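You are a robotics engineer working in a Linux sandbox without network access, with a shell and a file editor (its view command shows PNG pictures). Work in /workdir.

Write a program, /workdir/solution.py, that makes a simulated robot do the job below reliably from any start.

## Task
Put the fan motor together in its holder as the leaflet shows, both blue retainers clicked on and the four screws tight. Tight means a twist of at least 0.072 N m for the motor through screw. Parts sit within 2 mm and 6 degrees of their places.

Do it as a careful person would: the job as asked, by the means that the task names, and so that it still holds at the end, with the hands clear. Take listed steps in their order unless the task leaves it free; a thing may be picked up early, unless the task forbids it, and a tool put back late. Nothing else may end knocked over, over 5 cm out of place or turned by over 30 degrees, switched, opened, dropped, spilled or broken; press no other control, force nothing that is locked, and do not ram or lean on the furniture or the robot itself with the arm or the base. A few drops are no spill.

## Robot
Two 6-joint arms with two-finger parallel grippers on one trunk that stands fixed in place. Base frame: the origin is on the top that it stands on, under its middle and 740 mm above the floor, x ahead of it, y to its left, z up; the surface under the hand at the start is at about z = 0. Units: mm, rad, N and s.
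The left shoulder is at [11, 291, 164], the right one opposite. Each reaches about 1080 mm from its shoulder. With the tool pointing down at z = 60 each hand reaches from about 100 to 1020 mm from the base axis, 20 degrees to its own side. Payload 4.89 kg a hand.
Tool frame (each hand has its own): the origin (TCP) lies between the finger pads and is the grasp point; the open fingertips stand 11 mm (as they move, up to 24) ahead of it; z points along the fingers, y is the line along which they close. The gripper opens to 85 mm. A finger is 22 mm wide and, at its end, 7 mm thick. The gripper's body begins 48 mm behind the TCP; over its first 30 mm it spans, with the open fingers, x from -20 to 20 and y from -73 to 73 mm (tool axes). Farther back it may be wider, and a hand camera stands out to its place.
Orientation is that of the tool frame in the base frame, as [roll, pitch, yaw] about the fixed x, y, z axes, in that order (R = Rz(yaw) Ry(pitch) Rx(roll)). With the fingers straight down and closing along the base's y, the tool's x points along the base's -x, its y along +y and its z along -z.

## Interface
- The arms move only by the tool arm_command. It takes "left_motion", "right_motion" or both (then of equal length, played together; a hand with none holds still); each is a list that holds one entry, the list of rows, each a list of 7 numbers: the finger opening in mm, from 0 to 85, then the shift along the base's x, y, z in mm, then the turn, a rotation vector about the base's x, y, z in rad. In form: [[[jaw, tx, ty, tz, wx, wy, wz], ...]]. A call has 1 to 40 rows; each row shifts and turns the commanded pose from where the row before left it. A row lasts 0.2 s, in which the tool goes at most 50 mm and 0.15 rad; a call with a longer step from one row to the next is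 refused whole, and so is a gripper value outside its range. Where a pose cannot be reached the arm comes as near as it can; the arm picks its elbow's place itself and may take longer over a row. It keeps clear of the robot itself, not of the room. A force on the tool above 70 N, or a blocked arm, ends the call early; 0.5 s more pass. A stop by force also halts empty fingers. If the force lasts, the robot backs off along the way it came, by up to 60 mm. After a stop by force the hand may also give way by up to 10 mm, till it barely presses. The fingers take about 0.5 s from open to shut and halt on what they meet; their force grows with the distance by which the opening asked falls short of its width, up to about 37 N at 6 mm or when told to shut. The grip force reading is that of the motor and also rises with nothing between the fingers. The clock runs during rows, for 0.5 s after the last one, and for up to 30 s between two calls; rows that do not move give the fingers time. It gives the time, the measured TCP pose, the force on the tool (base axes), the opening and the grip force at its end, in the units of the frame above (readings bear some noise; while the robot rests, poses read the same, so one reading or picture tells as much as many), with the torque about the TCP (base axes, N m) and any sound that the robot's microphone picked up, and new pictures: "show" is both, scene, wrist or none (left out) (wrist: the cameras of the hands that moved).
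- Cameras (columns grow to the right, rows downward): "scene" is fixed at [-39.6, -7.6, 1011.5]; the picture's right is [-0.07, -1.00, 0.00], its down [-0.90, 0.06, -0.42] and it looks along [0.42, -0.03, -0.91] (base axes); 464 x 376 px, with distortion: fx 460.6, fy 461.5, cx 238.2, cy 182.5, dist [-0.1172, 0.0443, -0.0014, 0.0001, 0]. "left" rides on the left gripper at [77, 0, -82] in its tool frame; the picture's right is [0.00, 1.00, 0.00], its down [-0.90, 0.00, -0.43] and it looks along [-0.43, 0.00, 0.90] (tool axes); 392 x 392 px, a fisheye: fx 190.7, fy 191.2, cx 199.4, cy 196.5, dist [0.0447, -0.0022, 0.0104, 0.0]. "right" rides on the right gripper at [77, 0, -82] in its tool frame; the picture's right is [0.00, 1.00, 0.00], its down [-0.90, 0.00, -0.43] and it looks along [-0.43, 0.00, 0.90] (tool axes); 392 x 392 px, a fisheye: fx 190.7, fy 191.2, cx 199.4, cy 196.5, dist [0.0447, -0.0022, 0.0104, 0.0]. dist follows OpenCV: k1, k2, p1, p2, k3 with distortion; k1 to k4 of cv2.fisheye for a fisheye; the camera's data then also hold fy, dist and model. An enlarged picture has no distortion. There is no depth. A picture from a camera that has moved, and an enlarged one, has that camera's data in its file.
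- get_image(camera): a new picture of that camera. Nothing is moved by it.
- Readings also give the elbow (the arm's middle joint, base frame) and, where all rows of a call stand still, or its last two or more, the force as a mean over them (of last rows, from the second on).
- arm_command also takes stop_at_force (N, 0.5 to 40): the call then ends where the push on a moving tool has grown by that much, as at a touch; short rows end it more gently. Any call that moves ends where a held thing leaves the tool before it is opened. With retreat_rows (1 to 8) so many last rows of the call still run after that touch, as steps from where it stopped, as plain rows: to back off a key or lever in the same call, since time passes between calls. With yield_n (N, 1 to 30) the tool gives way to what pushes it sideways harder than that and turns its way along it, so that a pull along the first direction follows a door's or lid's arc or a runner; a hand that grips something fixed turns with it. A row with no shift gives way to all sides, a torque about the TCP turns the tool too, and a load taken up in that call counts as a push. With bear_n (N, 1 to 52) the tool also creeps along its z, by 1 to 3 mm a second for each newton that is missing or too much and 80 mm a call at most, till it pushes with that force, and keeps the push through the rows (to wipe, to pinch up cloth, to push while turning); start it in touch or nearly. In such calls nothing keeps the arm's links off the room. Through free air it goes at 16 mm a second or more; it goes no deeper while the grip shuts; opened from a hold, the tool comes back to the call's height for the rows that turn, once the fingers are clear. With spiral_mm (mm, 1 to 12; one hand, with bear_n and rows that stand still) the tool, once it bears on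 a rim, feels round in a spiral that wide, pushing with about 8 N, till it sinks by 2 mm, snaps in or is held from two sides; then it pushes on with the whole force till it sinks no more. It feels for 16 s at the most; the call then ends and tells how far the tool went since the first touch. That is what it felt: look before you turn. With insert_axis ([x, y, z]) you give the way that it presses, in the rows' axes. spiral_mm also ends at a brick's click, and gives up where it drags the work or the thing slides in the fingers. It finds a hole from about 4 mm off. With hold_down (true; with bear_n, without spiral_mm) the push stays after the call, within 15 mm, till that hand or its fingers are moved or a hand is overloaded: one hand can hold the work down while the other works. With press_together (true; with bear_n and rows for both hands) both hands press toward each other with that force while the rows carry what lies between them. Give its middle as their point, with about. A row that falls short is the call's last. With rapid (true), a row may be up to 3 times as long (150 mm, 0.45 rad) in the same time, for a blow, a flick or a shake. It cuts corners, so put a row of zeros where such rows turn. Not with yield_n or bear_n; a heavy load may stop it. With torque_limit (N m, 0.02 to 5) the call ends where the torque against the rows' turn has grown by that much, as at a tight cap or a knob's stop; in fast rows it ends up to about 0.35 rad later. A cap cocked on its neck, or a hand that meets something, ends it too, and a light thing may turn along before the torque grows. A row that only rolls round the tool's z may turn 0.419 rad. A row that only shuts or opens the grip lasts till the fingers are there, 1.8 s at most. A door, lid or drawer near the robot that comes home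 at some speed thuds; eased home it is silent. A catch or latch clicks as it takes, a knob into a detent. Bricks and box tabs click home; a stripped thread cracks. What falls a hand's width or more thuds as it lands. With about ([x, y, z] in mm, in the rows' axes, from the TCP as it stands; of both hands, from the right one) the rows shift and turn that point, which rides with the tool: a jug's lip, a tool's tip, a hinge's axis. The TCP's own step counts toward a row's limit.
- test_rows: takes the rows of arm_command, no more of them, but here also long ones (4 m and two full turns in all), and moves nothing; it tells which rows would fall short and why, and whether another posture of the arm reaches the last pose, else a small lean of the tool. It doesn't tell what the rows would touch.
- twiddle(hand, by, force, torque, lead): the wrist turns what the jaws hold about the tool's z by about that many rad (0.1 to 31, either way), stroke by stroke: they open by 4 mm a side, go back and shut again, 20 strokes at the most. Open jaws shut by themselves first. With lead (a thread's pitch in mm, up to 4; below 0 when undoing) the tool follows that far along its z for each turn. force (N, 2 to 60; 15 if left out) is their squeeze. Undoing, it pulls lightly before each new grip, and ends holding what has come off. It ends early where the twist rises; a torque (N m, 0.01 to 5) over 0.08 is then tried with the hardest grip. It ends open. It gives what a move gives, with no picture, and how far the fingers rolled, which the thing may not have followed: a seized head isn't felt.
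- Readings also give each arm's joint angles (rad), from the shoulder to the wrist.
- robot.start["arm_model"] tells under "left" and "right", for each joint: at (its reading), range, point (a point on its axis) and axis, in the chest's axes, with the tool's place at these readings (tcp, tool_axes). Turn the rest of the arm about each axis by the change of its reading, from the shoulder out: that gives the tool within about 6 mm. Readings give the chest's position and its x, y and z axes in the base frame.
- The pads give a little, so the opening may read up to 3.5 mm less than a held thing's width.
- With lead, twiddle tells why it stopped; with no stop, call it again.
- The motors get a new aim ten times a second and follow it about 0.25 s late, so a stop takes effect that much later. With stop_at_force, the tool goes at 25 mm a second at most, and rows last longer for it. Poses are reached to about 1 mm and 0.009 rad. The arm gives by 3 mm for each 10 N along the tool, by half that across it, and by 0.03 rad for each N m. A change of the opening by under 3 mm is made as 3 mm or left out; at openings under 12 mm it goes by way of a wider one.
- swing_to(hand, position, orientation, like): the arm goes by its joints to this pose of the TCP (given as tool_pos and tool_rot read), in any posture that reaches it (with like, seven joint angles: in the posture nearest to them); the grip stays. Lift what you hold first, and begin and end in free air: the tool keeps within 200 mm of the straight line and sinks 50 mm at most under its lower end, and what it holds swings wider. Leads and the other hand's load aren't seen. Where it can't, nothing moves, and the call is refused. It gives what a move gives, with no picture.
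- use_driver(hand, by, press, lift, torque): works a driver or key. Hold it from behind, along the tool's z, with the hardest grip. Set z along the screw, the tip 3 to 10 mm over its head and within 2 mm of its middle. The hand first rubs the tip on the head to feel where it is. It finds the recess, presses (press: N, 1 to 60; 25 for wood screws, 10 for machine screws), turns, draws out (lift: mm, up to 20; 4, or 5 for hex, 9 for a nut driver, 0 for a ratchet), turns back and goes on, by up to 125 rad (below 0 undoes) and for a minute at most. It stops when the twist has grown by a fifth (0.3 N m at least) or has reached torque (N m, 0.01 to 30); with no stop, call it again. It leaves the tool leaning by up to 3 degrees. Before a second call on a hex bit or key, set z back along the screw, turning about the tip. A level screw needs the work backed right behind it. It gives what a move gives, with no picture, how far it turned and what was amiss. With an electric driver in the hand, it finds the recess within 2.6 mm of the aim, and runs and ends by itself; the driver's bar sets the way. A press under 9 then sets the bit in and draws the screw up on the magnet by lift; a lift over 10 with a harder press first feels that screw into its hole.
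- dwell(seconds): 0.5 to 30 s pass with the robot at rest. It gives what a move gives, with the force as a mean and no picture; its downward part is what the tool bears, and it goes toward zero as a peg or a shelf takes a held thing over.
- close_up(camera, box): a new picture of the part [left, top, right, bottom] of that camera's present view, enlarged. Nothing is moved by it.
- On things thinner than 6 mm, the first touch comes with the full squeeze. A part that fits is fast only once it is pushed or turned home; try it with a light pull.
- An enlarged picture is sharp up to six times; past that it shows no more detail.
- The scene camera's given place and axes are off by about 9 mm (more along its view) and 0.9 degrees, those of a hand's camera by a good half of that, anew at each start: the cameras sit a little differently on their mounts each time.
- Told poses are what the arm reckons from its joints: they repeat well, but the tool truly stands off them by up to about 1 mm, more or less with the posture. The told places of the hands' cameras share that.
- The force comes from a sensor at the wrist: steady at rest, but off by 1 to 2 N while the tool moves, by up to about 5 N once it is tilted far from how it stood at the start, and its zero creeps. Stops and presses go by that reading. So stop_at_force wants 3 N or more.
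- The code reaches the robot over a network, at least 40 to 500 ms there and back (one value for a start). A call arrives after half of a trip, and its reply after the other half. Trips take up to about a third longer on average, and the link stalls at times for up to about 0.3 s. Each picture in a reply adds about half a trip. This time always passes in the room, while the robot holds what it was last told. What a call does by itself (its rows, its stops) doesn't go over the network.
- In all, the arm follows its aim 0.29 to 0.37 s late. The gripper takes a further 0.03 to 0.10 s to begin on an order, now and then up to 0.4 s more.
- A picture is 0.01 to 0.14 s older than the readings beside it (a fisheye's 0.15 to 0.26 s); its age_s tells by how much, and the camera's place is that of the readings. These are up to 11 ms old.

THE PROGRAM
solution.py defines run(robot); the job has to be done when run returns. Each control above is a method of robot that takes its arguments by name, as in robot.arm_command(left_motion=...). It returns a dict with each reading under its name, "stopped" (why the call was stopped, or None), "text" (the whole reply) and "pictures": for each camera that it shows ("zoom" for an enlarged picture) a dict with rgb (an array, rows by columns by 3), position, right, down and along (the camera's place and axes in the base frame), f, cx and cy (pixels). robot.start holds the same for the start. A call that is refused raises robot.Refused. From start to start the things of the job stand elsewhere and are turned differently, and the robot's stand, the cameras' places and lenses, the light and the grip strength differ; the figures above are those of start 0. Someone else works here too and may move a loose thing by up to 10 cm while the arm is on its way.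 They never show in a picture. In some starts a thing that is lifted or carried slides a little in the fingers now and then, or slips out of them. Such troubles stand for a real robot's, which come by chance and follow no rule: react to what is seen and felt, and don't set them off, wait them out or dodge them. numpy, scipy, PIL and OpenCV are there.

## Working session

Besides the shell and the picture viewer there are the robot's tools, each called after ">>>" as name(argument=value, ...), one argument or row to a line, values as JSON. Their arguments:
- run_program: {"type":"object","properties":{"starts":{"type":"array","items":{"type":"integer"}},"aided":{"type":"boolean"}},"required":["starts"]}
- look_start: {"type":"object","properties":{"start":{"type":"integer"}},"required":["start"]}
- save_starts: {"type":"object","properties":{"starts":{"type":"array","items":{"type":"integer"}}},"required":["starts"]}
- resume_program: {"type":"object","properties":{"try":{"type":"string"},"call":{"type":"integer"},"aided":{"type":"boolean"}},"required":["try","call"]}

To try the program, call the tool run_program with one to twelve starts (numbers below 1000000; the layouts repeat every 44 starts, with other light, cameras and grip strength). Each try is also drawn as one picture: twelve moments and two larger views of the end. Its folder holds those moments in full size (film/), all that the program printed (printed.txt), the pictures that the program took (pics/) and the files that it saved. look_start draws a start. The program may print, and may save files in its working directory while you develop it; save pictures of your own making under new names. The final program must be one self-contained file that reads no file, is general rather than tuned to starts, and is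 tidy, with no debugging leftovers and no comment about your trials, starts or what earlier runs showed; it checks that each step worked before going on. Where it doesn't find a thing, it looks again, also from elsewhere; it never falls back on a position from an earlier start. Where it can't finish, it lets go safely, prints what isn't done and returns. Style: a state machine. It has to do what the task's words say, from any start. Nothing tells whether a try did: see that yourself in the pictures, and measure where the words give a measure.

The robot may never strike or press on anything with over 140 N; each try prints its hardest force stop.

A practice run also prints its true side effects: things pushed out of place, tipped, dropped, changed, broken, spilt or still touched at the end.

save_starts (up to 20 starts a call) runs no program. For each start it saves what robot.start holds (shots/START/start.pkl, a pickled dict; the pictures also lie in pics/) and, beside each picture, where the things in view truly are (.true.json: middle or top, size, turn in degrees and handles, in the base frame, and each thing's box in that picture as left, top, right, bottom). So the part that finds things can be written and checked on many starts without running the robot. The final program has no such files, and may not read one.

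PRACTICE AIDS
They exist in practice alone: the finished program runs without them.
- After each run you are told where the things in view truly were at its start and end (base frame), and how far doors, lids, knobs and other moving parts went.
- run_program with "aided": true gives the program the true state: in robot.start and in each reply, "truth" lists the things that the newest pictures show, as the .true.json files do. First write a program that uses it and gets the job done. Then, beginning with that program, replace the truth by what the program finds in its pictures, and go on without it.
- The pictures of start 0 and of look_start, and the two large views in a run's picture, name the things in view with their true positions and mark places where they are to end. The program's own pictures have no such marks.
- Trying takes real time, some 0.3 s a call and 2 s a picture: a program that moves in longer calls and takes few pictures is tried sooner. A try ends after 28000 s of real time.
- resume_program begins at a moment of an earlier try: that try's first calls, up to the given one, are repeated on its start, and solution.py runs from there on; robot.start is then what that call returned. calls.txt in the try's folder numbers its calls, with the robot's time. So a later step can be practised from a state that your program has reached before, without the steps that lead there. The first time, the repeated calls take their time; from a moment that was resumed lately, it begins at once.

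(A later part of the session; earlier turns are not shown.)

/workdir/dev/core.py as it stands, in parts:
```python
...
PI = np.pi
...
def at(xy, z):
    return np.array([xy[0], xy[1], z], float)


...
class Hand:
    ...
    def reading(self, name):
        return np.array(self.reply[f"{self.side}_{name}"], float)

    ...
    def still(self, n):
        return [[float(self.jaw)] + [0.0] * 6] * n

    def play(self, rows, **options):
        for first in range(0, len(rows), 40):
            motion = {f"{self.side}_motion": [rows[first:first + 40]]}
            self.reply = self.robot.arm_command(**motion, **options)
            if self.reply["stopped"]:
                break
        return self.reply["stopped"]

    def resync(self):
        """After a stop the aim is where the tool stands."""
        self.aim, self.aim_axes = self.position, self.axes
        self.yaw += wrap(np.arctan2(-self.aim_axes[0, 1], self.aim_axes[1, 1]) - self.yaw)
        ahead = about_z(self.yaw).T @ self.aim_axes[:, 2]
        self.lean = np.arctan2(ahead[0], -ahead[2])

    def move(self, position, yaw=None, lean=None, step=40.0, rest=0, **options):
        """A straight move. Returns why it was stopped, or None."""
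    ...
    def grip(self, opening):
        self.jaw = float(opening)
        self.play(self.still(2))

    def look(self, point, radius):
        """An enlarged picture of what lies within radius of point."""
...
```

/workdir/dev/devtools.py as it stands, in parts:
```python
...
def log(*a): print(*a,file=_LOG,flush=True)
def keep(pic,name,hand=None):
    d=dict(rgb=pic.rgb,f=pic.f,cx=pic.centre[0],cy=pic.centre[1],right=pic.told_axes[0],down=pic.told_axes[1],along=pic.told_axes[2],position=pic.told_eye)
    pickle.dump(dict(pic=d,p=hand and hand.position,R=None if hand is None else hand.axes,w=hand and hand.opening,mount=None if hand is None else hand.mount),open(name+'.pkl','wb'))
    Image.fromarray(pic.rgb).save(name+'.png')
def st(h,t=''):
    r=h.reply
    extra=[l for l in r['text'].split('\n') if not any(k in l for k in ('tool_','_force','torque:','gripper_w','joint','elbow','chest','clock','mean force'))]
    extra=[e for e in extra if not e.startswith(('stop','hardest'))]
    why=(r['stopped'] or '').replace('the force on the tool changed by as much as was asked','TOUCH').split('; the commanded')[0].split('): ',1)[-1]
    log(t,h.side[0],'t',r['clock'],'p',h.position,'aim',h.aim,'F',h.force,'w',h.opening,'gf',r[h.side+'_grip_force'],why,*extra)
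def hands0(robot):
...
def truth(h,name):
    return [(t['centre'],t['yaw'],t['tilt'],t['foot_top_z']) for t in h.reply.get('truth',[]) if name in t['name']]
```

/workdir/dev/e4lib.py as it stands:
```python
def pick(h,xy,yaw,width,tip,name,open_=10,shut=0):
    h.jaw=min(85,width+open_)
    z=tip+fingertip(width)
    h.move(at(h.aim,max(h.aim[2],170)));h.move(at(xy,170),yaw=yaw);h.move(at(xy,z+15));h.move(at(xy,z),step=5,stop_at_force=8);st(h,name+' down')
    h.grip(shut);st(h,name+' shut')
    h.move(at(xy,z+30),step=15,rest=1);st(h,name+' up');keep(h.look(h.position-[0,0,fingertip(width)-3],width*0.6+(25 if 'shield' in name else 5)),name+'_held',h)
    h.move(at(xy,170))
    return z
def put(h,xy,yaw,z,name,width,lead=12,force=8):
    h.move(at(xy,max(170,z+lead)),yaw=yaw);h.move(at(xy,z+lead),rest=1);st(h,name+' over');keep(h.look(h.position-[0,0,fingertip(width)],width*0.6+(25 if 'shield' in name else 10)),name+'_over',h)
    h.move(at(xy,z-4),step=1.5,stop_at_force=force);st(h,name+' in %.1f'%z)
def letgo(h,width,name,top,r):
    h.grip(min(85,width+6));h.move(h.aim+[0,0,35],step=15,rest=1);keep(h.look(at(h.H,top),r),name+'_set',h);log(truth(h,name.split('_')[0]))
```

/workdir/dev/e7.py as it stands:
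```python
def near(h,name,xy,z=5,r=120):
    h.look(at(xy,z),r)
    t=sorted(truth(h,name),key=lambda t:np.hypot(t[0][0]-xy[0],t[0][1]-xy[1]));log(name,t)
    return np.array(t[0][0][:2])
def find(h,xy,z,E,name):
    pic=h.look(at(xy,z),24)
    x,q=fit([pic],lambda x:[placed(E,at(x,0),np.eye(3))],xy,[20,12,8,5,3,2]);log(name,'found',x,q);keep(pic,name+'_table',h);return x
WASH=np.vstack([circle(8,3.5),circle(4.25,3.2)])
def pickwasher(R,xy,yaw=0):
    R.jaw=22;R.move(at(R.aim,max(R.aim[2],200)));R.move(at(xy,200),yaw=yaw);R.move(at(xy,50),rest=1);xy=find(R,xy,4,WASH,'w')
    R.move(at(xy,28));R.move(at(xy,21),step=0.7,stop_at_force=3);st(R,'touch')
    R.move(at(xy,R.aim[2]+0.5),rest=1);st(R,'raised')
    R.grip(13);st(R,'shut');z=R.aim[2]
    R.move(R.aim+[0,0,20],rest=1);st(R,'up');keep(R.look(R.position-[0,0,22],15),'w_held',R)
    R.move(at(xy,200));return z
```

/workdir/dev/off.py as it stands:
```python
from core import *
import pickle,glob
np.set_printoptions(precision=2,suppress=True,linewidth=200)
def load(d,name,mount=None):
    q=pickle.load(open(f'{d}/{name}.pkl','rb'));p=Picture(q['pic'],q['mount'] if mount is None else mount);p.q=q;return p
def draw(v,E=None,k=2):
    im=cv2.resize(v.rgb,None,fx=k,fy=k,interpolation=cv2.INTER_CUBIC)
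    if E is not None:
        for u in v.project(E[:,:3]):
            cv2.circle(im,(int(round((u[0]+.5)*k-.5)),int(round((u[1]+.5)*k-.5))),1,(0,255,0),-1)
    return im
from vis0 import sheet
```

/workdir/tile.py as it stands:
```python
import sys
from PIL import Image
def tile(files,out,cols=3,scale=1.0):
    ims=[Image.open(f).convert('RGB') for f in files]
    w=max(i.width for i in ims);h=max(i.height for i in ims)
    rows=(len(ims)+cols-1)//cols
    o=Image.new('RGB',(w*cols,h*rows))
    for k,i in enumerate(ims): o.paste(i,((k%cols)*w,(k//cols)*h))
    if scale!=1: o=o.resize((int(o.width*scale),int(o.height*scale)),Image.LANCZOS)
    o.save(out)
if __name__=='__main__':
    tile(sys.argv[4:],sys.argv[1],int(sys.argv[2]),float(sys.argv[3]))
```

View /workdir/t.png

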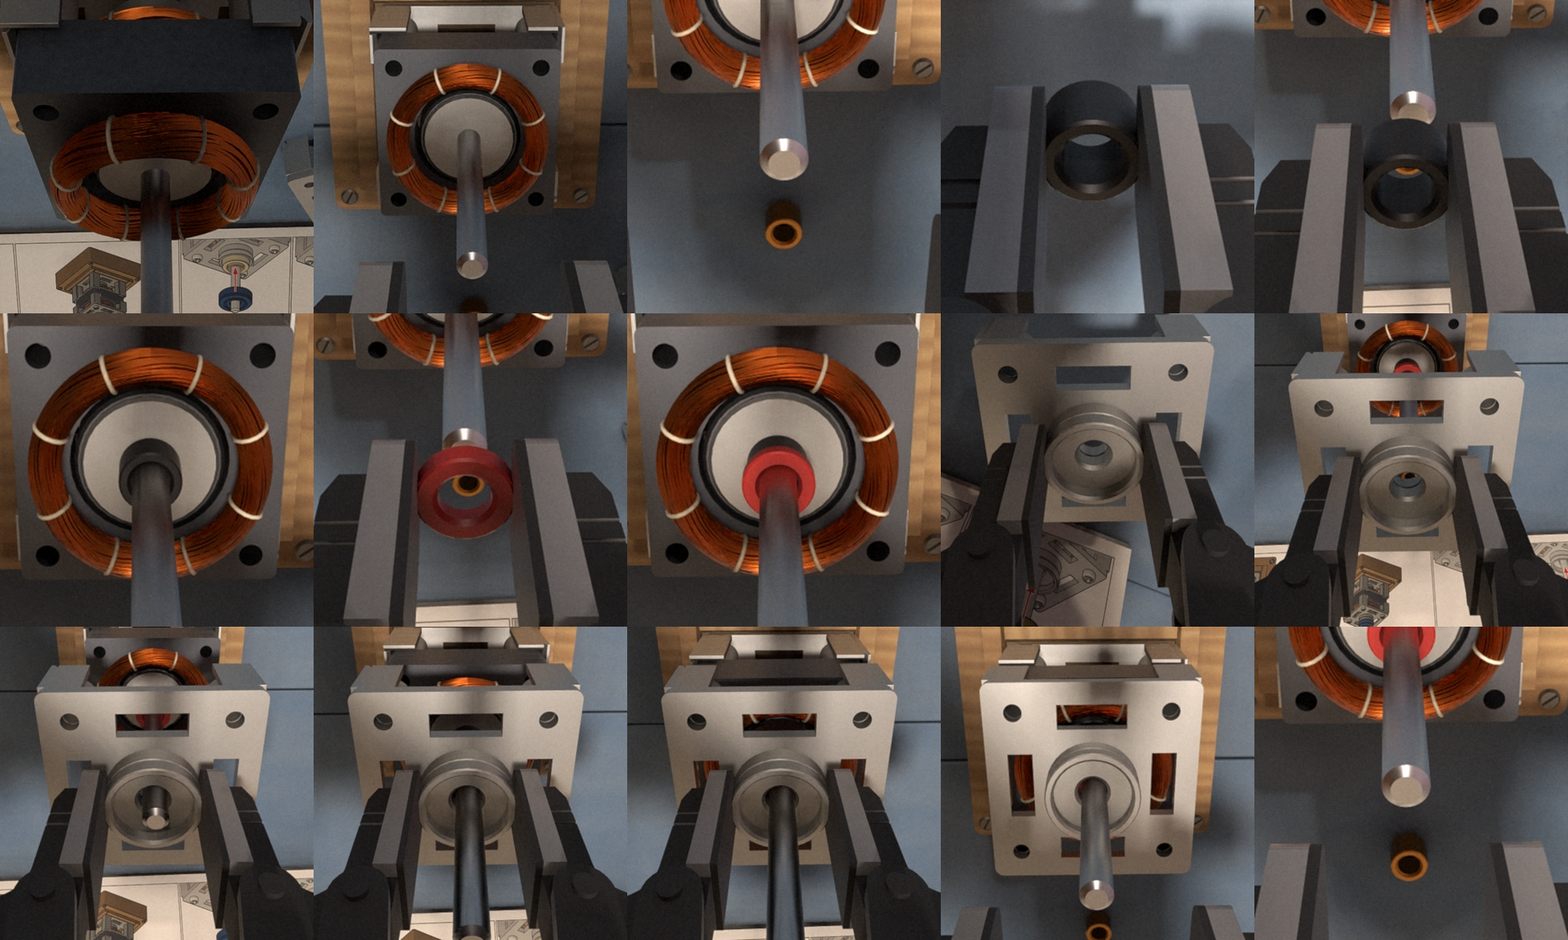

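```bash
cd /workdir
D=runs/007_start0; python3 tile.py t.png 4 1 $D/drv0.png $D/drv1.png $D/drv2.png $D/drv3.png $D/drv4.png $D/scr0.png $D/scr1.png $D/gripside.png; grep -n "drv\|scr\|gripside" dev/e3.py; python3 - <<'EOF'
import json,glob
for s in list(range(20)):
    seen={}
    for f in glob.glob(f'shots/{s}/pics/*.true.json'):
        t=json.load(open(f))
        for k in (t if isinstance(t,list) else t.get('things',t)):
            if 'driver' in k['name'] or 'way bar' in k['name']: seen[k['name']]={a:b for a,b in k.items() if a not in('box','name')}
    print(s,seen if s<2 else {k[:12]:(v.get('centre'),v.get('yaw'),v.get('slid_to'),[b for a,b in v.items() if a not in('centre','yaw','size','tilt','foot_top_z')]) for k,v in seen.items()})
EOF
```

```text
15:    R.move([250,-235,150],rest=1);keep(R.look([410,-235,30],80),'scr0',R);keep(R.look([310,-310,5],60),'stick0',R);keep(R.look([419,-385,110],130),'drv0',R)
16:    R.move([250,-235,270]);R.move([400,-235,270],yaw=-1.2);R.move([410,-235,130],rest=1);keep(R.look([410,-235,30],80),'scr1',R);keep(R.look([419,-385,110],130),'drv1',R);keep(R.look([310,-310,5],60),'stick1',R)
17:    R.move([410,-235,280],yaw=0.5,rest=1);keep(R.look([419,-385,130],130),'drv2',R);keep(R.look([600,0,100],300),'leaf0',R)
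18:    R.move([419,-385,280],yaw=-1.0,rest=1);keep(R.look([419,-385,226],40),'drv3',R)
19:    R.move([419,-385,280],yaw=1.0,rest=1);keep(R.look([419,-385,226],40),'drv4',R)
27:    R.move(R.aim,yaw=0,rest=1);keep(L.look(R.position+[0,0,120],200),'gripside',R)
0 {}
1 {}
2 {}
3 {}
4 {}
5 {}
6 {}
7 {}
8 {}
9 {}
10 {}
11 {}
12 {}
13 {}
14 {}
15 {}
16 {}
17 {}
18 {}
19 {}
```

View /workdir/t.png

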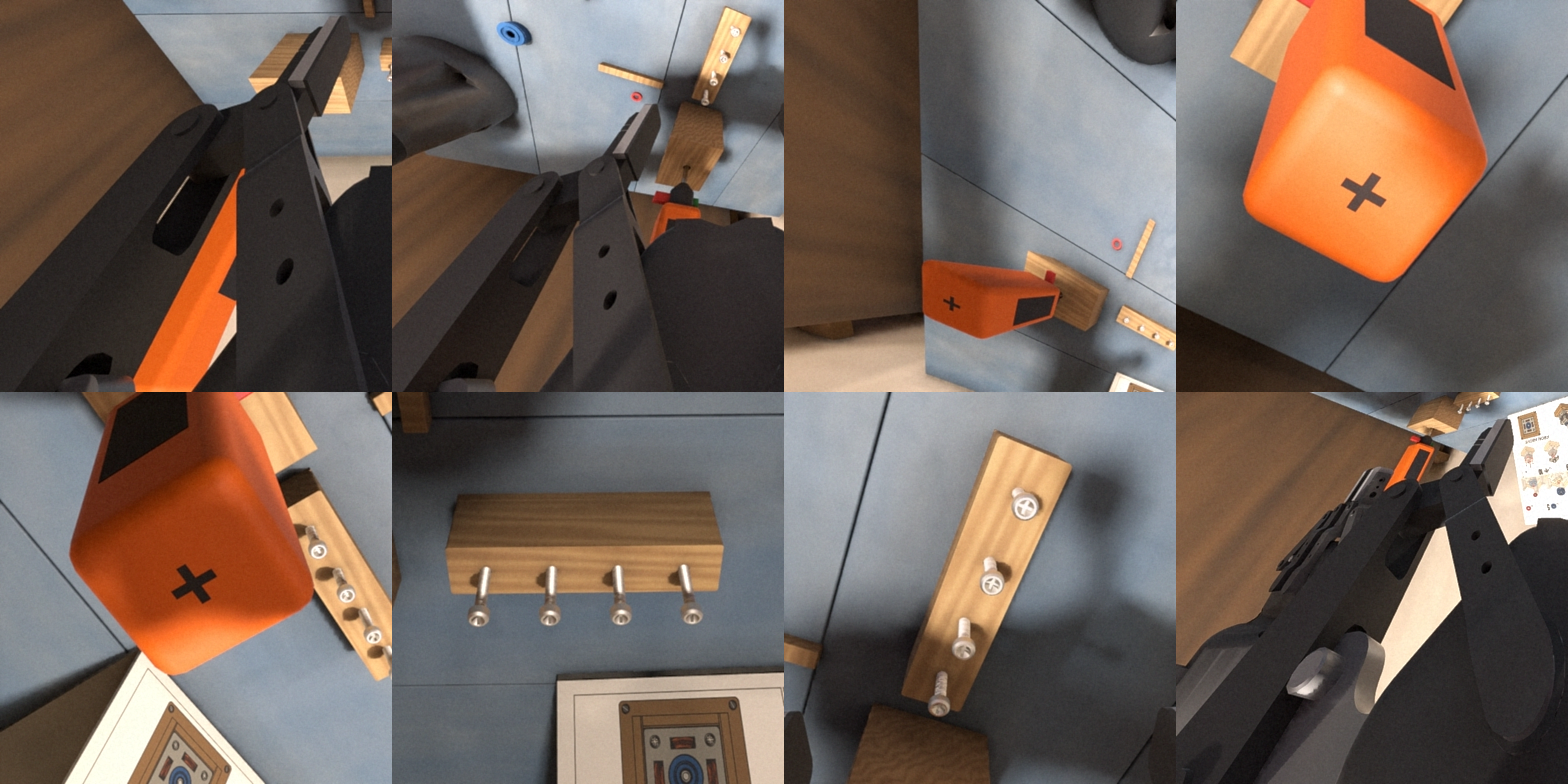

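```bash
cd /workdir/dev; cat > e11.py <<'EOF'
def run(robot):
    L,R=hands0(robot)
    R.move(at(R.aim,240))
    for k,(y,sx,sy) in enumerate(((-190,-1,-1),(-220,1,1),(-250,-1,1),(-280,1,-1))):
        if k==3: break
        R.jaw=19;R.move([410,y,240],yaw=-PI/2);R.move([410,y,100],rest=1);keep(R.look([410,y,50],20),'s%d_table'%k,R)
        R.move([410,y,72.4],step=5,stop_at_force=5);R.grip(0);st(R,'shut');R.move([410,y,120],step=15,rest=1);st(R,'up');keep(R.look(R.position-[0,0,42],26),'s%d_held'%k,R)
        R.move(at(R.aim,240));xy=R.H+24.5*np.array([sx,sy]);R.move(at(xy,240),yaw=sx*sy*PI/4);R.move(at(xy,72.4-4+108),rest=1);st(R,'over');keep(R.look(at(xy,112),22),'s%d_over'%k,R)
        R.move(at(xy,72.4-4+92),step=1.5,stop_at_force=4);st(R,'enter')
        R.move(at(xy,72.4-4+52),step=3,stop_at_force=4);st(R,'in')
        R.grip(17);R.move(at(xy,190),step=20,rest=1);keep(R.look(at(xy,108),20),'s%d_set'%k,R);log(truth(R,'screw'));R.move(at(R.aim,240))
    R.jaw=60;R.move(at(R.aim,300));R.move([419,-385,300],yaw=-PI/2);R.move([419,-385,255],rest=1);keep(R.look([419,-385,200],60),'d_before',R);log(truth(R,'driver'),truth(R,'bar'))
    R.move([419,-385,206],step=5,stop_at_force=8);st(R,'down');R.grip(0);st(R,'shut');keep(R.look([419,-385,120],70),'d_shut',R)
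    R.move([419,-385,300],step=15,rest=2);st(R,'up');keep(R.look(R.position-[0,0,170],40),'d_up',R);keep(R.look([419,-385,50],60),'d_stand',R)
    R.move([419,-385,380]);R.move([350,-130,380],rest=2);st(R,'there');keep(R.look(R.position-[0,0,170],25),'d_tip',R);log(truth(R,'driver'))
    L.move([350,150,300],yaw=-PI/2,lean=1.0,rest=1);st(L,'view');keep(L.look([350,-130,290],130),'d_side',L);keep(L.look([350,-130,215],50),'d_side2',L);log(truth(L,'driver'))
    R.move(R.aim,yaw=0,rest=1);keep(L.look([350,-130,290],130),'d_side3',L);keep(L.look([350,-130,215],50),'d_side4',L)
    L.move([420,330,330],yaw=0,lean=0)
EOF
cat core.py devtools.py e4lib.py e7.py e11.py > ../solution.py
```

```text
(no output)
```

>>> resume_program(
  try="014_start0",
  call=255,
  aided=true,
)

```text
start 0: the program crashed; ended at 496 s after 20 calls; force stops 0; side effects: none; picture: runs/015_start0/film.png
truly, at the start (base frame, mm): rear end shield middle [160.0, -6.0, 17.0], turned 100.0 degrees; wound stator middle [261.0, 200.0, 21.0], turned 173.0 degrees; front end shield middle [437.0, 94.0, 18.0], turned 31.0 degrees; motor rotor middle [377.0, 213.0, 78.0], turned 143.0 degrees; black spacer sleeve middle [234.0, -220.0, 5.0], turned 45.0 degrees; oil felt ring middle [229.0, -64.0, 5.0], turned -110.0 degrees; bronze bush middle [165.0, -142.0, 6.0], turned -128.0 degrees; red thrust washer middle [183.0, -193.0, 2.0], turned -98.0 degrees; oil felt ring middle [267.0, 92.0, 5.0], turned 158.0 degrees; bronze bush middle [448.0, -21.0, 6.0], turned 33.0 degrees; red thrust washer middle [315.0, -348.0, 2.0], turned -104.0 degrees; blue bearing retainer middle [156.0, -300.0, 5.0], turned 89.0 degrees; blue bearing retainer middle [382.0, -115.0, 5.0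], turned -115.0 degrees; motor through screw middle [410.0, -190.0, 30.0], turned -90.0 degrees; motor through screw middle [410.0, -220.0, 30.0], turned -90.0 degrees; motor through screw middle [410.0, -250.0, 30.0], turned -90.0 degrees
truly, at the end (base frame, mm): rear end shield middle [320.0, -25.0, 47.0], turned 90.0 degrees; wound stator middle [320.0, -25.0, 70.0], turned -180.0 degrees; front end shield middle [320.0, -25.0, 94.0], turned 1.0 degrees; motor rotor middle [321.0, -25.0, 86.0], turned 144.0 degrees; oil felt ring middle [267.0, 92.0, 5.0], turned 158.0 degrees; bronze bush middle [448.0, -21.0, 6.0], turned 33.0 degrees; blue bearing retainer middle [156.0, -300.0, 5.0], turned 89.0 degrees; motor through screw middle [296.0, -49.0, 83.0], turned 45.0 degrees; motor through screw middle [410.0, -220.0, 30.0], turned -90.0 degrees; motor through screw middle [410.0, -250.0, 30.0], turned -90.0 degrees; motor through screw middle [410.0, -280.0, 30.0], turned -90.0 degrees; leaflet middle [624.0, -37.0, 133.0], turned -88.0 degrees; electric cross screwdriver shaft middle [420.0, -385.0, 55.0], turned to -0.0 degrees (shut 0.0, open 360.0)
truly, parts that move: way bar (green end pushed in: it drives in; red: o slides from -5 (shut) to 5 (open) mm: 5 at the start, 5 to 5 on the way, 5 at the end; electric cross screwdriver shaft turns from 0 (shut) to 360 (open) degrees: -0 at the start, -0 to -0 on the way, -0 at the end
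Traceback (most recent call last):
  File "solution.py", line 302, in run
    R.grip(17);R.move(at(xy,190),step=20,rest=1);keep(R.look(at(xy,108),20),'s%d_set'%k,R);log(truth(R,'screw'));R.move(at(R.aim,240))
                                                                                               ~~~~~^^^^^^^^^^^
  File "solution.py", line 263, in truth
    return [(t['centre'],t['yaw'],t['tilt'],t['foot_top_z']) for t in h.reply.get('truth',[]) if name in t['name']]
                         ~^^^^^^^
KeyError: 'yaw'
```

```bash
cd /workdir/dev; sed -i "s/return \[(t\['centre'\],t\['yaw'\],t\['tilt'\],t\['foot_top_z'\])/return [(t['centre'],t.get('yaw'),t.get('tilt'),t.get('foot_top_z'),*[(k,v) for k,v in t.items() if k not in ('name','centre','yaw','tilt','foot_top_z','size','box')])/" devtools.py; cat ../runs/015_start0/log.txt; cat core.py devtools.py e4lib.py e7.py e11.py > ../solution.py
```

```text
shut r t 471.1 p [ 410.7 -190.    72.2] aim [ 410.  -190.    72.4] F [ 0.1 -0.1  0.4] w 8.7 gf 37.1 
up r t 473.3 p [ 410.6 -190.   120.3] aim [ 410. -190.  120.] F [ 0.3 -0.1 -0.2] w 8.7 gf 36.7 
over r t 482.6 p [296.1 -49.2 176.3] aim [295.76 -49.68 176.4 ] F [0.3 0.  0.5] w 8.7 gf 37.0 
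enter r t 486.9 p [296.2 -50.  160.1] aim [295.76 -49.68 160.4 ] F [ 0.4 -0.2  0.1] w 8.7 gf 37.0 
in r t 490.8 p [296.5 -49.3 125.1] aim [296.5 -49.3 125.1] F [0.4 0.8 1. ] w 8.7 gf 36.9 TOUCH
```

>>> resume_program(
  try="014_start0",
  call=255,
  aided=true,
)

```text
start 0: the program ran to its end; ended at 607 s after 75 calls; force stops 0; side effects: motor tool power is still touched; picture: runs/016_start0/film.png
truly, at the start (base frame, mm): rear end shield middle [160.0, -6.0, 17.0], turned 100.0 degrees; wound stator middle [261.0, 200.0, 21.0], turned 173.0 degrees; front end shield middle [437.0, 94.0, 18.0], turned 31.0 degrees; motor rotor middle [377.0, 213.0, 78.0], turned 143.0 degrees; black spacer sleeve middle [234.0, -220.0, 5.0], turned 45.0 degrees; oil felt ring middle [229.0, -64.0, 5.0], turned -110.0 degrees; bronze bush middle [165.0, -142.0, 6.0], turned -128.0 degrees; red thrust washer middle [183.0, -193.0, 2.0], turned -98.0 degrees; oil felt ring middle [267.0, 92.0, 5.0], turned 158.0 degrees; bronze bush middle [448.0, -21.0, 6.0], turned 33.0 degrees; red thrust washer middle [315.0, -348.0, 2.0], turned -104.0 degrees; blue bearing retainer middle [156.0, -300.0, 5.0], turned 89.0 degrees; blue bearing retainer middle [382.0, -115.0, 5.0], turned -115.0 degrees; motor through screw middle [410.0, -190.0, 30.0], turned -90.0 degrees; motor through screw middle [410.0, -220.0, 30.0], turned -90.0 degrees; motor through screw middle [410.0, -250.0, 30.0], turned -90.0 degrees
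truly, at the end (base frame, mm): rear end shield middle [320.0, -25.0, 47.0], turned 90.0 degrees; wound stator middle [320.0, -25.0, 70.0], turned -180.0 degrees; front end shield middle [320.0, -25.0, 94.0], turned 0.0 degrees; motor rotor middle [320.0, -25.0, 86.0], turned 144.0 degrees; oil felt ring middle [267.0, 92.0, 5.0], turned 158.0 degrees; bronze bush middle [448.0, -21.0, 6.0], turned 33.0 degrees; blue bearing retainer middle [156.0, -300.0, 5.0], turned 89.0 degrees; motor through screw middle [296.0, -49.0, 83.0], turned 45.0 degrees; motor through screw middle [393.0, 71.0, 3.0], turned -8.0 degrees; motor through screw middle [296.0, 0.0, 83.0], turned 2.0 degrees; motor through screw middle [410.0, -280.0, 30.0], turned -90.0 degrees; electric cross screwdriver middle [350.0, -130.0, 332.0], turned 0.0 degrees; way bar (green end pushed in: it drives in; red: o middle [350.0, -135.0, 282.0], slid to 5.0 (shut -5.0, open 5.0); electric cross screwdriver shaft middle [350.0, -130.0, 229.0], turned to -0.0 degrees (shut 0.0, open 360.0); leaflet middle [624.0, -37.0, 133.0], turned -88.0 degrees
truly, parts that move: way bar (green end pushed in: it drives in; red: o slides from -5 (shut) to 5 (open) mm: 5 at the start, 5 to 5 on the way, 5 at the end; electric cross screwdriver shaft turns from 0 (shut) to 360 (open) degrees: -0 at the start, -0 to -0 on the way, -0 at the end
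```

```bash
cd /workdir; D=runs/016_start0; cat $D/log.txt | cut -c1-330; python3 tile.py t.png 5 0.8 $D/s0_table.png $D/s0_held.png $D/s0_over.png $D/s0_set.png $D/s1_held.png $D/s1_over.png $D/s1_set.png $D/s2_over.png $D/s2_set.png $D/d_before.png $D/d_shut.png $D/d_up.png $D/d_stand.png $D/d_tip.png $D/d_side.png  $D/d_side2.png $D/d_side3.png $D/d_side4.png; tail -1 $D/calls.txt
```

```text
shut r t 471.1 p [ 410.6 -190.1   72.5] aim [ 410.  -190.    72.4] F [ 0.1 -0.2  0.5] w 8.7 gf 36.6 
up r t 473.3 p [ 410.4 -190.2  120.6] aim [ 410. -190.  120.] F [ 0.3 -0.2 -0.1] w 8.7 gf 36.4 
over r t 482.6 p [295.8 -50.  177.1] aim [295.76 -49.68 176.4 ] F [0.3 0.1 0.5] w 8.7 gf 36.8 
enter r t 486.9 p [295.9 -49.8 159.9] aim [295.76 -49.68 160.4 ] F [0.3 0.  0.3] w 8.7 gf 36.6 
in r t 490.8 p [295.9 -49.4 125. ] aim [295.9 -49.4 125. ] F [0.5 0.6 1. ] w 8.7 gf 36.8 TOUCH
[([296.0, -49.0, 83.0], 45.0, 0, [57.0, 109.0]), ([410.0, -220.0, 30.0], -90.0, 0, [4.0, 56.0]), ([410.0, -250.0, 30.0], -90.0, 0, [4.0, 56.0]), ([410.0, -280.0, 30.0], -90.0, 0, [4.0, 56.0]), ([419.0, -385.0, 159.0], -90.0, 0, [92.0, 226.0]), ([420.0, -385.0, 55.0], None, None, None, ('moves', 'turns'), ('axis', [-0.01, 0.0, 1.
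shut r t 509.3 p [ 410.2 -221.    72.7] aim [ 410.  -220.    72.4] F [ 0.4 -0.3  0.4] w 8.7 gf 36.5 
up r t 511.5 p [ 410.2 -220.7  119.7] aim [ 410. -220.  120.] F [-0.2 -0.1 -0.4] w 8.7 gf 36.6 
over r t 521.0 p [345.7  -2.7 176.4] aim [344.76  -0.68 176.4 ] F [ 0.4 -0.4  0.2] w 8.7 gf 36.7 
enter r t 524.5 p [346.   -2.4 168.6] aim [346.   -2.4 168.6] F [ 0.6 -0.1  0.4] w 8.7 gf 37.0 TOUCH
in r t 526.0 p [346.   -2.3 168.6] aim [346.   -2.3 168.6] F [0.6 0.  0.9] w 8.7 gf 36.8 TOUCH
[([296.0, -49.0, 83.0], 45.0, 0, [57.0, 109.0]), ([393.0, 71.0, 3.0], -8.0, 87, [-4.0, 11.0]), ([410.0, -250.0, 30.0], -90.0, 0, [4.0, 56.0]), ([410.0, -280.0, 30.0], -90.0, 0, [4.0, 56.0]), ([419.0, -385.0, 159.0], -90.0, 0, [92.0, 226.0]), ([420.0, -385.0, 55.0], None, None, None, ('moves', 'turns'), ('axis', [-0.01, 0.0, 1.0]
shut r t 544.0 p [ 409.1 -249.7   72.9] aim [ 410.  -250.    72.4] F [0.3 0.  0.9] w 8.7 gf 37.2 
up r t 546.4 p [ 408.7 -249.8  120.4] aim [ 410. -250.  120.] F [ 0.3  0.1 -0.1] w 8.7 gf 37.1 
over r t 553.7 p [294.6  -0.3 176.3] aim [295.76  -0.68 176.4 ] F [0.6 0.  0.2] w 8.7 gf 36.6 
enter r t 557.1 p [294.9  -0.3 168.8] aim [294.9  -0.3 168.8] F [0.5 0.3 0.9] w 8.7 gf 36.8 TOUCH
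in r t 558.6 p [294.9  -0.3 168.8] aim [294.9  -0.3 168.8] F [0.5 0.1 0.9] w 8.7 gf 36.3 TOUCH
[([296.0, -49.0, 83.0], 45.0, 0, [57.0, 109.0]), ([393.0, 71.0, 3.0], -8.0, 87, [-4.0, 11.0]), ([296.0, 0.0, 83.0], 2.0, 0, [57.0, 109.0]), ([410.0, -280.0, 30.0], -90.0, 0, [4.0, 56.0]), ([419.0, -385.0, 159.0], -90.0, 0, [92.0, 226.0]), ([420.0, -385.0, 55.0], None, None, None, ('moves', 'turns'), ('axis', [-0.01, 0.0, 1.0]), 
[([419.0, -385.0, 159.0], -90.0, 0, [92.0, 226.0]), ([420.0, -385.0, 55.0], None, None, None, ('moves', 'turns'), ('axis', [-0.01, 0.0, 1.0]), ('pivot', [420.0, -385.0, 6.0]), ('now', -0.0), ('shut_open', [0.0, 360.0]))] [([414.0, -385.0, 108.0], None, None, None, ('moves', 'slides'), ('axis', [-1.0, 0.0, -0.01]), ('now', 5.0), 
down r t 575.3 p [ 419.3 -384.6  206.4] aim [ 419. -385.  206.] F [-0.1 -0.1  0.5] w 60.5 gf 0.2 
shut r t 577.7 p [ 419.5 -384.6  206.7] aim [ 419. -385.  206.] F [-0.1 -0.3  2.8] w 42.1 gf 37.4 
up r t 581.5 p [ 418.8 -385.2  300.2] aim [ 419. -385.  300.] F [ 0.2 -0.4 -3.2] w 42.1 gf 36.7 
there r t 588.0 p [ 350.1 -130.1  380.2] aim [ 350. -130.  380.] F [ 0.  -0.2 -3.1] w 42.1 gf 36.8 
[([350.0, -130.0, 332.0], -90.0, 0, [265.0, 399.0]), ([350.0, -130.0, 228.0], None, None, None, ('moves', 'turns'), ('axis', [0.0, 0.0, 1.0]), ('pivot', [350.0, -130.0, 179.0]), ('now', -0.0), ('shut_open', [0.0, 360.0]))]
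view l t 594.4 p [349.9 148.9 298.9] aim [350. 150. 300.] F [-0.9 -0.3  0. ] w 23.7 gf 0.1 
[([350.0, -131.0, 332.0], -90.0, 0, [265.0, 399.0]), ([350.0, -130.0, 228.0], None, None, None, ('moves', 'turns'), ('axis', [0.0, 0.0, 1.0]), ('pivot', [350.0, -130.0, 179.0]), ('now', -0.0), ('shut_open', [0.0, 360.0]))]
330 607.0 s arm_command
```

View /workdir/t.png

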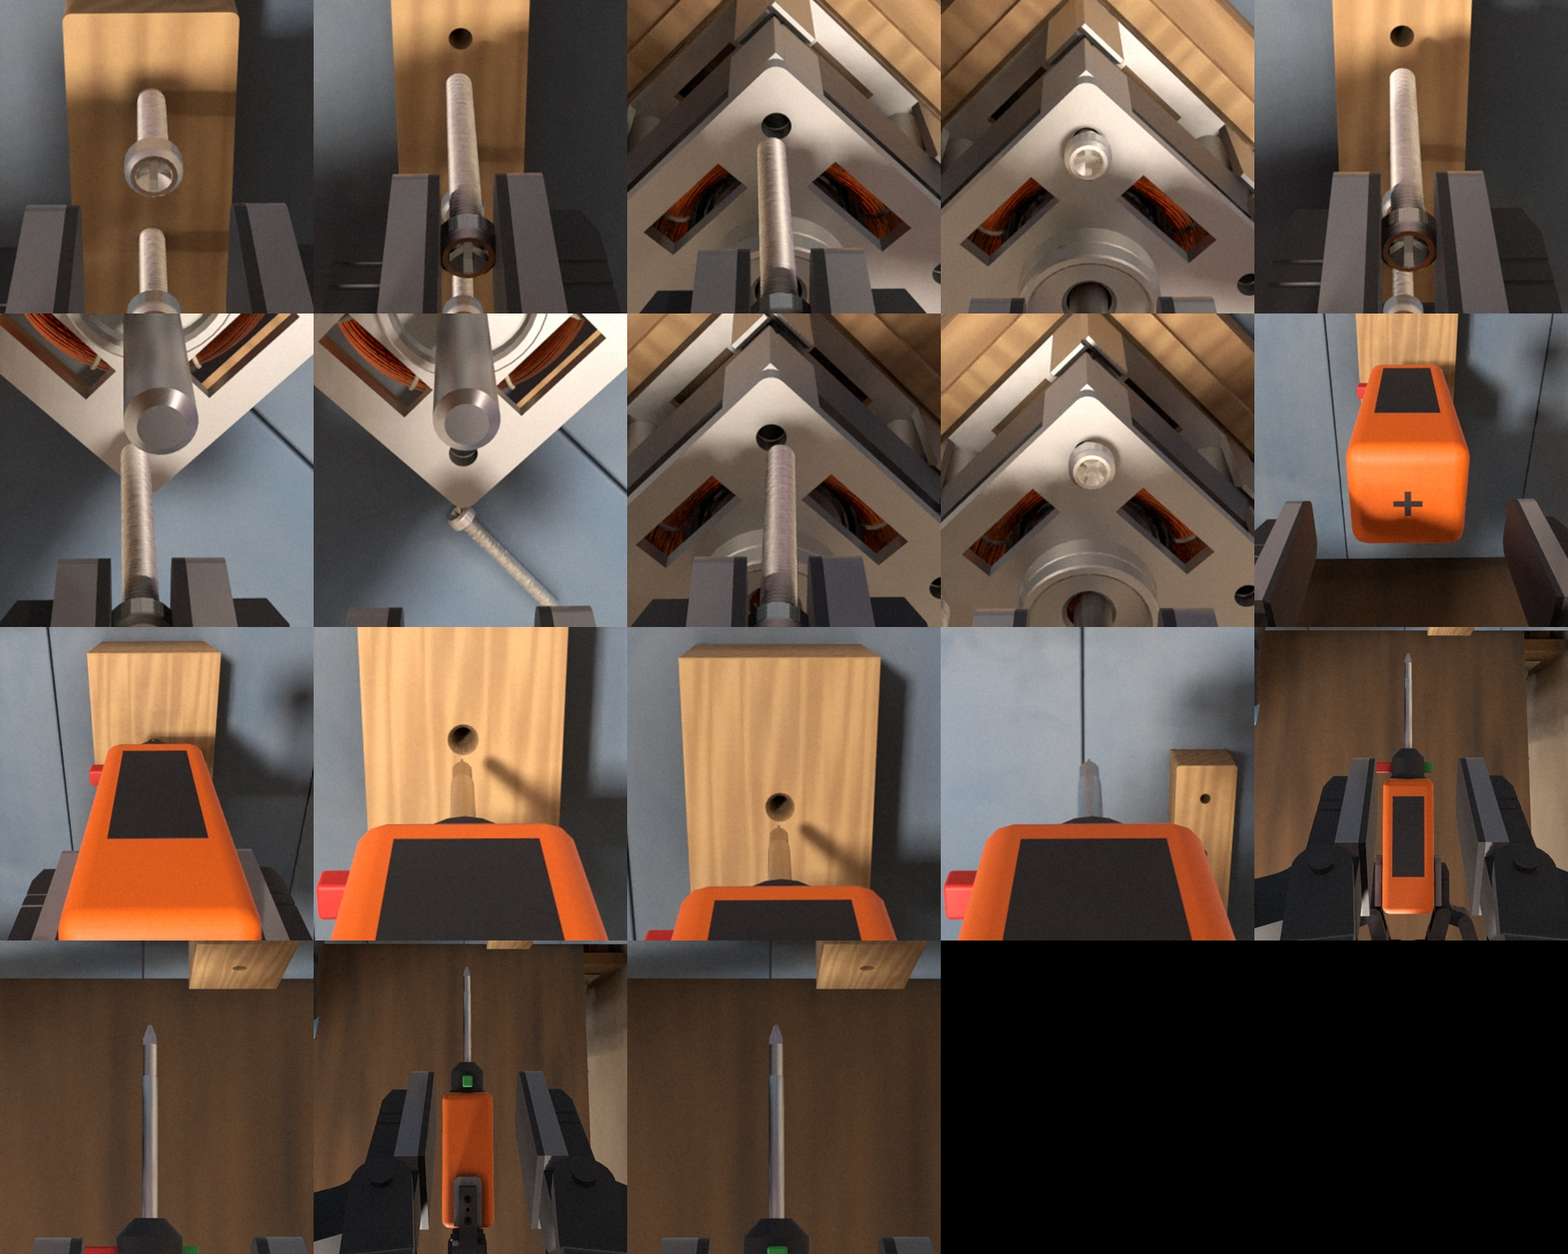

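```bash
cd /workdir/dev; cat > e12.py <<'EOF'
def run(robot):
    L,R=hands0(robot)
    R.jaw=0
    for k,(sx,sy,kw) in enumerate(((-1,-1,dict(torque=0.1)),(-1,1,dict()))):
        xy=R.H+24.5*np.array([sx,sy])
        R.move(at(R.aim,385));R.move(at(xy,385),yaw=sx*sy*PI/4);R.move(at(xy,316),rest=2);st(R,'over')
        for i in range(4):
            R.move(R.aim+at(xy,316)-R.position,rest=1);st(R,'corr')
        keep(R.look(at(xy,110),25),'u%d_before'%k,R)
        r=robot.use_driver(hand='right',by=100,press=10,**kw);R.reply=r;R.resync();st(R,'driven');log(r['text'].split('chest axes')[1]);log([k for k in r if 'left' not in k and 'right' not in k])
        log(R.reading('tool_rot'))
        keep(R.look(at(xy,105),25),'u%d_after'%k,R);log(truth(R,'through'))
        if k==0:
            R.move(at(xy,312),rest=1)
            r=robot.use_driver(hand='right',by=100,press=10,**kw);R.reply=r;R.resync();st(R,'again');log(r['text'].split('chest axes')[1])
    R.move(at(R.aim,385),lean=0)
    rng=np.random.default_rng(0)
    for k in range(6):
        T=np.array([330,-60,390.])+rng.uniform(-40,40,3)*[1,1,0]
        R.move(T,yaw=rng.uniform(-1,1));e=[R.position-T]
        R.play(R.still(3));e.append(R.position-T)
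        for i in range(3):
            R.move(R.aim+T-R.position);e.append(R.position-T)
        log('err',*e)
EOF
cat core.py devtools.py e4lib.py e7.py e12.py > ../solution.py
```

```text
(no output)
```

>>> resume_program(
  try="016_start0",
  call=330,
  aided=true,
)

```text
start 0: the program crashed; ended at 623 s after 12 calls; force stops 0; side effects: motor tool power is still touched; picture: runs/017_start0/film.png
truly, at the start (base frame, mm): rear end shield middle [160.0, -6.0, 17.0], turned 100.0 degrees; wound stator middle [261.0, 200.0, 21.0], turned 173.0 degrees; front end shield middle [437.0, 94.0, 18.0], turned 31.0 degrees; motor rotor middle [377.0, 213.0, 78.0], turned 143.0 degrees; black spacer sleeve middle [234.0, -220.0, 5.0], turned 45.0 degrees; oil felt ring middle [229.0, -64.0, 5.0], turned -110.0 degrees; bronze bush middle [165.0, -142.0, 6.0], turned -128.0 degrees; red thrust washer middle [183.0, -193.0, 2.0], turned -98.0 degrees; oil felt ring middle [267.0, 92.0, 5.0], turned 158.0 degrees; bronze bush middle [448.0, -21.0, 6.0], turned 33.0 degrees; red thrust washer middle [315.0, -348.0, 2.0], turned -104.0 degrees; blue bearing retainer middle [156.0, -300.0, 5.0], turned 89.0 degrees; blue bearing retainer middle [382.0, -115.0, 5.0], turned -115.0 degrees; motor through screw middle [410.0, -190.0, 30.0], turned -90.0 degrees; motor through screw middle [410.0, -220.0, 30.0], turned -90.0 degrees; motor through screw middle [410.0, -250.0, 30.0], turned -90.0 degrees
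truly, at the end (base frame, mm): rear end shield middle [320.0, -25.0, 47.0], turned 90.0 degrees; wound stator middle [320.0, -25.0, 70.0], turned -180.0 degrees; front end shield middle [320.0, -25.0, 94.0], turned 0.0 degrees; motor rotor middle [320.0, -25.0, 86.0], turned 144.0 degrees; oil felt ring middle [267.0, 92.0, 5.0], turned 158.0 degrees; bronze bush middle [448.0, -21.0, 6.0], turned 33.0 degrees; blue bearing retainer middle [156.0, -300.0, 5.0], turned 89.0 degrees; motor through screw middle [296.0, -49.0, 83.0], turned 45.0 degrees; motor through screw middle [393.0, 71.0, 3.0], turned -8.0 degrees; motor through screw middle [296.0, 0.0, 83.0], turned 2.0 degrees; motor through screw middle [410.0, -280.0, 30.0], turned -90.0 degrees; electric cross screwdriver middle [296.0, -50.0, 268.0], turned 45.0 degrees; way bar (green end pushed in: it drives in; red: o middle [300.0, -53.0, 218.0], slid to 5.0 (shut -5.0, open 5.0); electric cross screwdriver shaft middle [296.0, -50.0, 164.0], turned to -0.0 degrees (shut 0.0, open 360.0); leaflet middle [624.0, -37.0, 133.0], turned -88.0 degrees
truly, parts that move: way bar (green end pushed in: it drives in; red: o slides from -5 (shut) to 5 (open) mm: 5 at the start, 5 to 5 on the way, 5 at the end; electric cross screwdriver shaft turns from 0 (shut) to 360 (open) degrees: -0 at the start, -0 to -0 on the way, -0 at the end
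Traceback (most recent call last):
  File "solution.py", line 301, in run
    r=robot.use_driver(hand='right',by=100,press=10,**kw);R.reply=r;R.resync();st(R,'driven');log(r['text'].split('chest axes')[1]);log([k for k in r if 'left' not in k and 'right' not in k])
Refused: null is not a number from 0 to 20
```

```bash
cd /workdir/dev; sed -i 's/dict(torque=0.1)),(-1,1,dict())/dict(torque=0.1,lift=4)),(-1,1,dict(torque=0.2,lift=4))/' e12.py; cat core.py devtools.py e4lib.py e7.py e12.py > ../solution.py
```

```text
(no output)
```

>>> resume_program(
  try="016_start0",
  call=330,
  aided=true,
)

```text
start 0: the program ran to its end; ended at 772 s after 56 calls; force stops 0; side effects: motor tool power is still touched; picture: runs/018_start0/film.png
truly, at the start (base frame, mm): rear end shield middle [160.0, -6.0, 17.0], turned 100.0 degrees; wound stator middle [261.0, 200.0, 21.0], turned 173.0 degrees; front end shield middle [437.0, 94.0, 18.0], turned 31.0 degrees; motor rotor middle [377.0, 213.0, 78.0], turned 143.0 degrees; black spacer sleeve middle [234.0, -220.0, 5.0], turned 45.0 degrees; oil felt ring middle [229.0, -64.0, 5.0], turned -110.0 degrees; bronze bush middle [165.0, -142.0, 6.0], turned -128.0 degrees; red thrust washer middle [183.0, -193.0, 2.0], turned -98.0 degrees; oil felt ring middle [267.0, 92.0, 5.0], turned 158.0 degrees; bronze bush middle [448.0, -21.0, 6.0], turned 33.0 degrees; red thrust washer middle [315.0, -348.0, 2.0], turned -104.0 degrees; blue bearing retainer middle [156.0, -300.0, 5.0], turned 89.0 degrees; blue bearing retainer middle [382.0, -115.0, 5.0], turned -115.0 degrees; motor through screw middle [410.0, -190.0, 30.0], turned -90.0 degrees; motor through screw middle [410.0, -220.0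, 30.0], turned -90.0 degrees; motor through screw middle [410.0, -250.0, 30.0], turned -90.0 degrees
truly, at the end (base frame, mm): rear end shield middle [320.0, -25.0, 47.0], turned 90.0 degrees; wound stator middle [320.0, -25.0, 70.0], turned 180.0 degrees; front end shield middle [319.0, -25.0, 93.0], turned 0.0 degrees; motor rotor middle [320.0, -25.0, 86.0], turned 142.0 degrees; oil felt ring middle [267.0, 92.0, 5.0], turned 158.0 degrees; bronze bush middle [448.0, -21.0, 6.0], turned 33.0 degrees; blue bearing retainer middle [156.0, -300.0, 5.0], turned 89.0 degrees; motor through screw middle [295.0, -49.0, 78.0], turned -92.0 degrees; motor through screw middle [393.0, 71.0, 3.0], turned -8.0 degrees; motor through screw middle [296.0, 0.0, 78.0], turned -140.0 degrees; motor through screw middle [410.0, -280.0, 30.0], turned -90.0 degrees; electric cross screwdriver middle [293.0, -90.0, 343.0], turned 17.0 degrees; way bar (green end pushed in: it drives in; red: o middle [294.0, -95.0, 292.0], slid to 5.0 (shut -5.0, open 5.0); electric cross screwdriver shaft middle [292.0, -90.0, 239.0], turned to -4692.4 degrees (shut 0.0, open 360.0); leaflet middle [624.0, -37.0, 133.0], turned -88.0 degrees
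truly, parts that move: way bar (green end pushed in: it drives in; red: o slides from -5 (shut) to 5 (open) mm: 5 at the start, 5 to 5 on the way, 5 at the end; electric cross screwdriver shaft turns from 0 (shut) to 360 (open) degrees: -0 at the start, -4692.4 to -0 on the way, -4692.4 at the end
```

```bash
cd /workdir; D=runs/018_start0; cat $D/log.txt | cut -c1-420; python3 tile.py t.png 4 1 $D/u0_before.png $D/u0_after.png $D/u1_before.png $D/u1_after.png; tail -1 $D/calls.txt
```

```text
over r t 615.1 p [295.8 -50.2 315.6] aim [295.76 -49.68 316.  ] F [ 0.4  0.1 -2.7] w 42.1 gf 36.3 
corr r t 616.7 p [295.5 -48.9 315.6] aim [295.72 -49.16 316.4 ] F [ 0.2 -0.2 -2.9] w 42.1 gf 37.0 
corr r t 618.4 p [296.3 -50.1 316.8] aim [295.98 -49.94 316.8 ] F [ 0.1  0.2 -3. ] w 42.1 gf 36.7 
corr r t 620.1 p [295.6 -50.  315.7] aim [295.44 -49.52 316.  ] F [ 0.3  0.2 -2.9] w 42.1 gf 37.0 
corr r t 621.7 p [295.5 -49.1 315.7] aim [295.6 -49.2 316.3] F [ 0.1  0.1 -2.9] w 42.1 gf 36.9 
driven r t 649.2 p [295.1 -49.5 301.6] aim [295.1 -49.5 301.6] F [ 0.3  0.  -5.9] w 42.1 gf 36.6 the twist has grown heard: click turned: 0.0
: [[1.0, 0.0, -0.0001], [0.0, 1.0, 0.0], [0.0001, 0.0, 1.0]]
heard: click
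turned: 0.0
stopped: the twist has grown
['stopped', 'text', 'clock', 'chest position', 'chest axes', 'heard', 'turned', 'truth', 'pictures']
[-3.14  0.   -2.33]
[([295.0, -49.0, 78.0], -92.0, 0, [52.0, 104.0]), ([393.0, 71.0, 3.0], -8.0, 87, [-4.0, 11.0]), ([296.0, 0.0, 83.0], 1.0, 0, [57.0, 109.0]), ([410.0, -280.0, 30.0], -90.0, 0, [4.0, 56.0])]
again r t 675.6 p [294.  -48.7 301.5] aim [294.  -48.7 301.5] F [ 0.4 -0.1 -6.4] w 42.1 gf 36.9 the twist has grown heard: click turned: 0.0
: [[1.0, 0.0, -0.0001], [0.0, 1.0, 0.0], [0.0001, 0.0, 1.0]]
heard: click
turned: 0.0
stopped: the twist has grown
over r t 683.2 p [294.5  -0.3 317.3] aim [295.76  -0.68 316.  ] F [ 0.3 -0.1 -2.9] w 42.1 gf 36.6 
corr r t 684.8 p [296.4  -0.4 315.3] aim [297.02  -1.06 314.7 ] F [ 0.1 -0.2 -3.1] w 42.1 gf 36.5 
corr r t 686.3 p [295.6  -1.2 316.2] aim [296.38  -1.34 315.4 ] F [ 0.1  0.  -3. ] w 42.1 gf 36.6 
corr r t 687.9 p [295.7  -1.2 316.1] aim [296.54  -0.82 315.2 ] F [ 0.  -0.1 -3.1] w 42.1 gf 36.8 
corr r t 689.5 p [295.6  -0.  316.2] aim [296.6  -0.3 315.1] F [ 0.4  0.  -3.3] w 42.1 gf 36.5 
driven r t 719.7 p [295.6   0.3 301.6] aim [295.6   0.3 301.6] F [ 0.3 -0.2 -5.9] w 42.1 gf 37.0 the twist has grown heard: click turned: 0.0
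: [[1.0, 0.0, -0.0001], [0.0, 1.0, 0.0], [0.0001, 0.0, 1.0]]
heard: click
turned: 0.0
stopped: the twist has grown
['stopped', 'text', 'clock', 'chest position', 'chest axes', 'heard', 'turned', 'truth', 'pictures']
[3.14 0.   2.38]
[([295.0, -49.0, 78.0], -92.0, 0, [52.0, 104.0]), ([393.0, 71.0, 3.0], -8.0, 87, [-4.0, 11.0]), ([296.0, 0.0, 78.0], -140.0, 0, [52.0, 104.0]), ([410.0, -280.0, 30.0], -90.0, 0, [4.0, 56.0])]
err [0.14 0.62 1.  ] [0.24 0.52 0.8 ] [ 0.14  0.52 -0.2 ] [ 0.04 -0.38  0.1 ] [ 0.04 -0.38  0.1 ]
err [ 0.04 -0.32  1.7 ] [-0.06 -0.32  1.8 ] [ 0.24 -0.12 -0.5 ] [ 0.14 -0.12 -0.5 ] [0.44 0.68 0.6 ]
err [ 0.21 -0.41  1.6 ] [ 0.11 -0.41  1.6 ] [ 0.21 -0.31  0.7 ] [ 0.01 -0.11 -0.4 ] [-0.59  0.59 -0.4 ]
err [-0.89 -0.29  1.5 ] [-0.79 -0.19  1.7 ] [ 0.01 -0.39 -0.3 ] [-0.09  0.91 -0.2 ] [-0.29 -0.19  0.9 ]
err [ 0.05 -1.02  1.8 ] [ 0.05 -1.22  1.8 ] [ 0.25 -0.42 -0.1 ] [ 0.25 -0.52  0.  ] [ 0.35  0.88 -0.2 ]
err [-0.27 -1.14  1.2 ] [-0.07 -0.94  1.3 ] [-0.07 -0.14  0.1 ] [-0.17 -0.14  0.2 ] [-0.17 -0.14  0.2 ]
386 772.1 s arm_command
```

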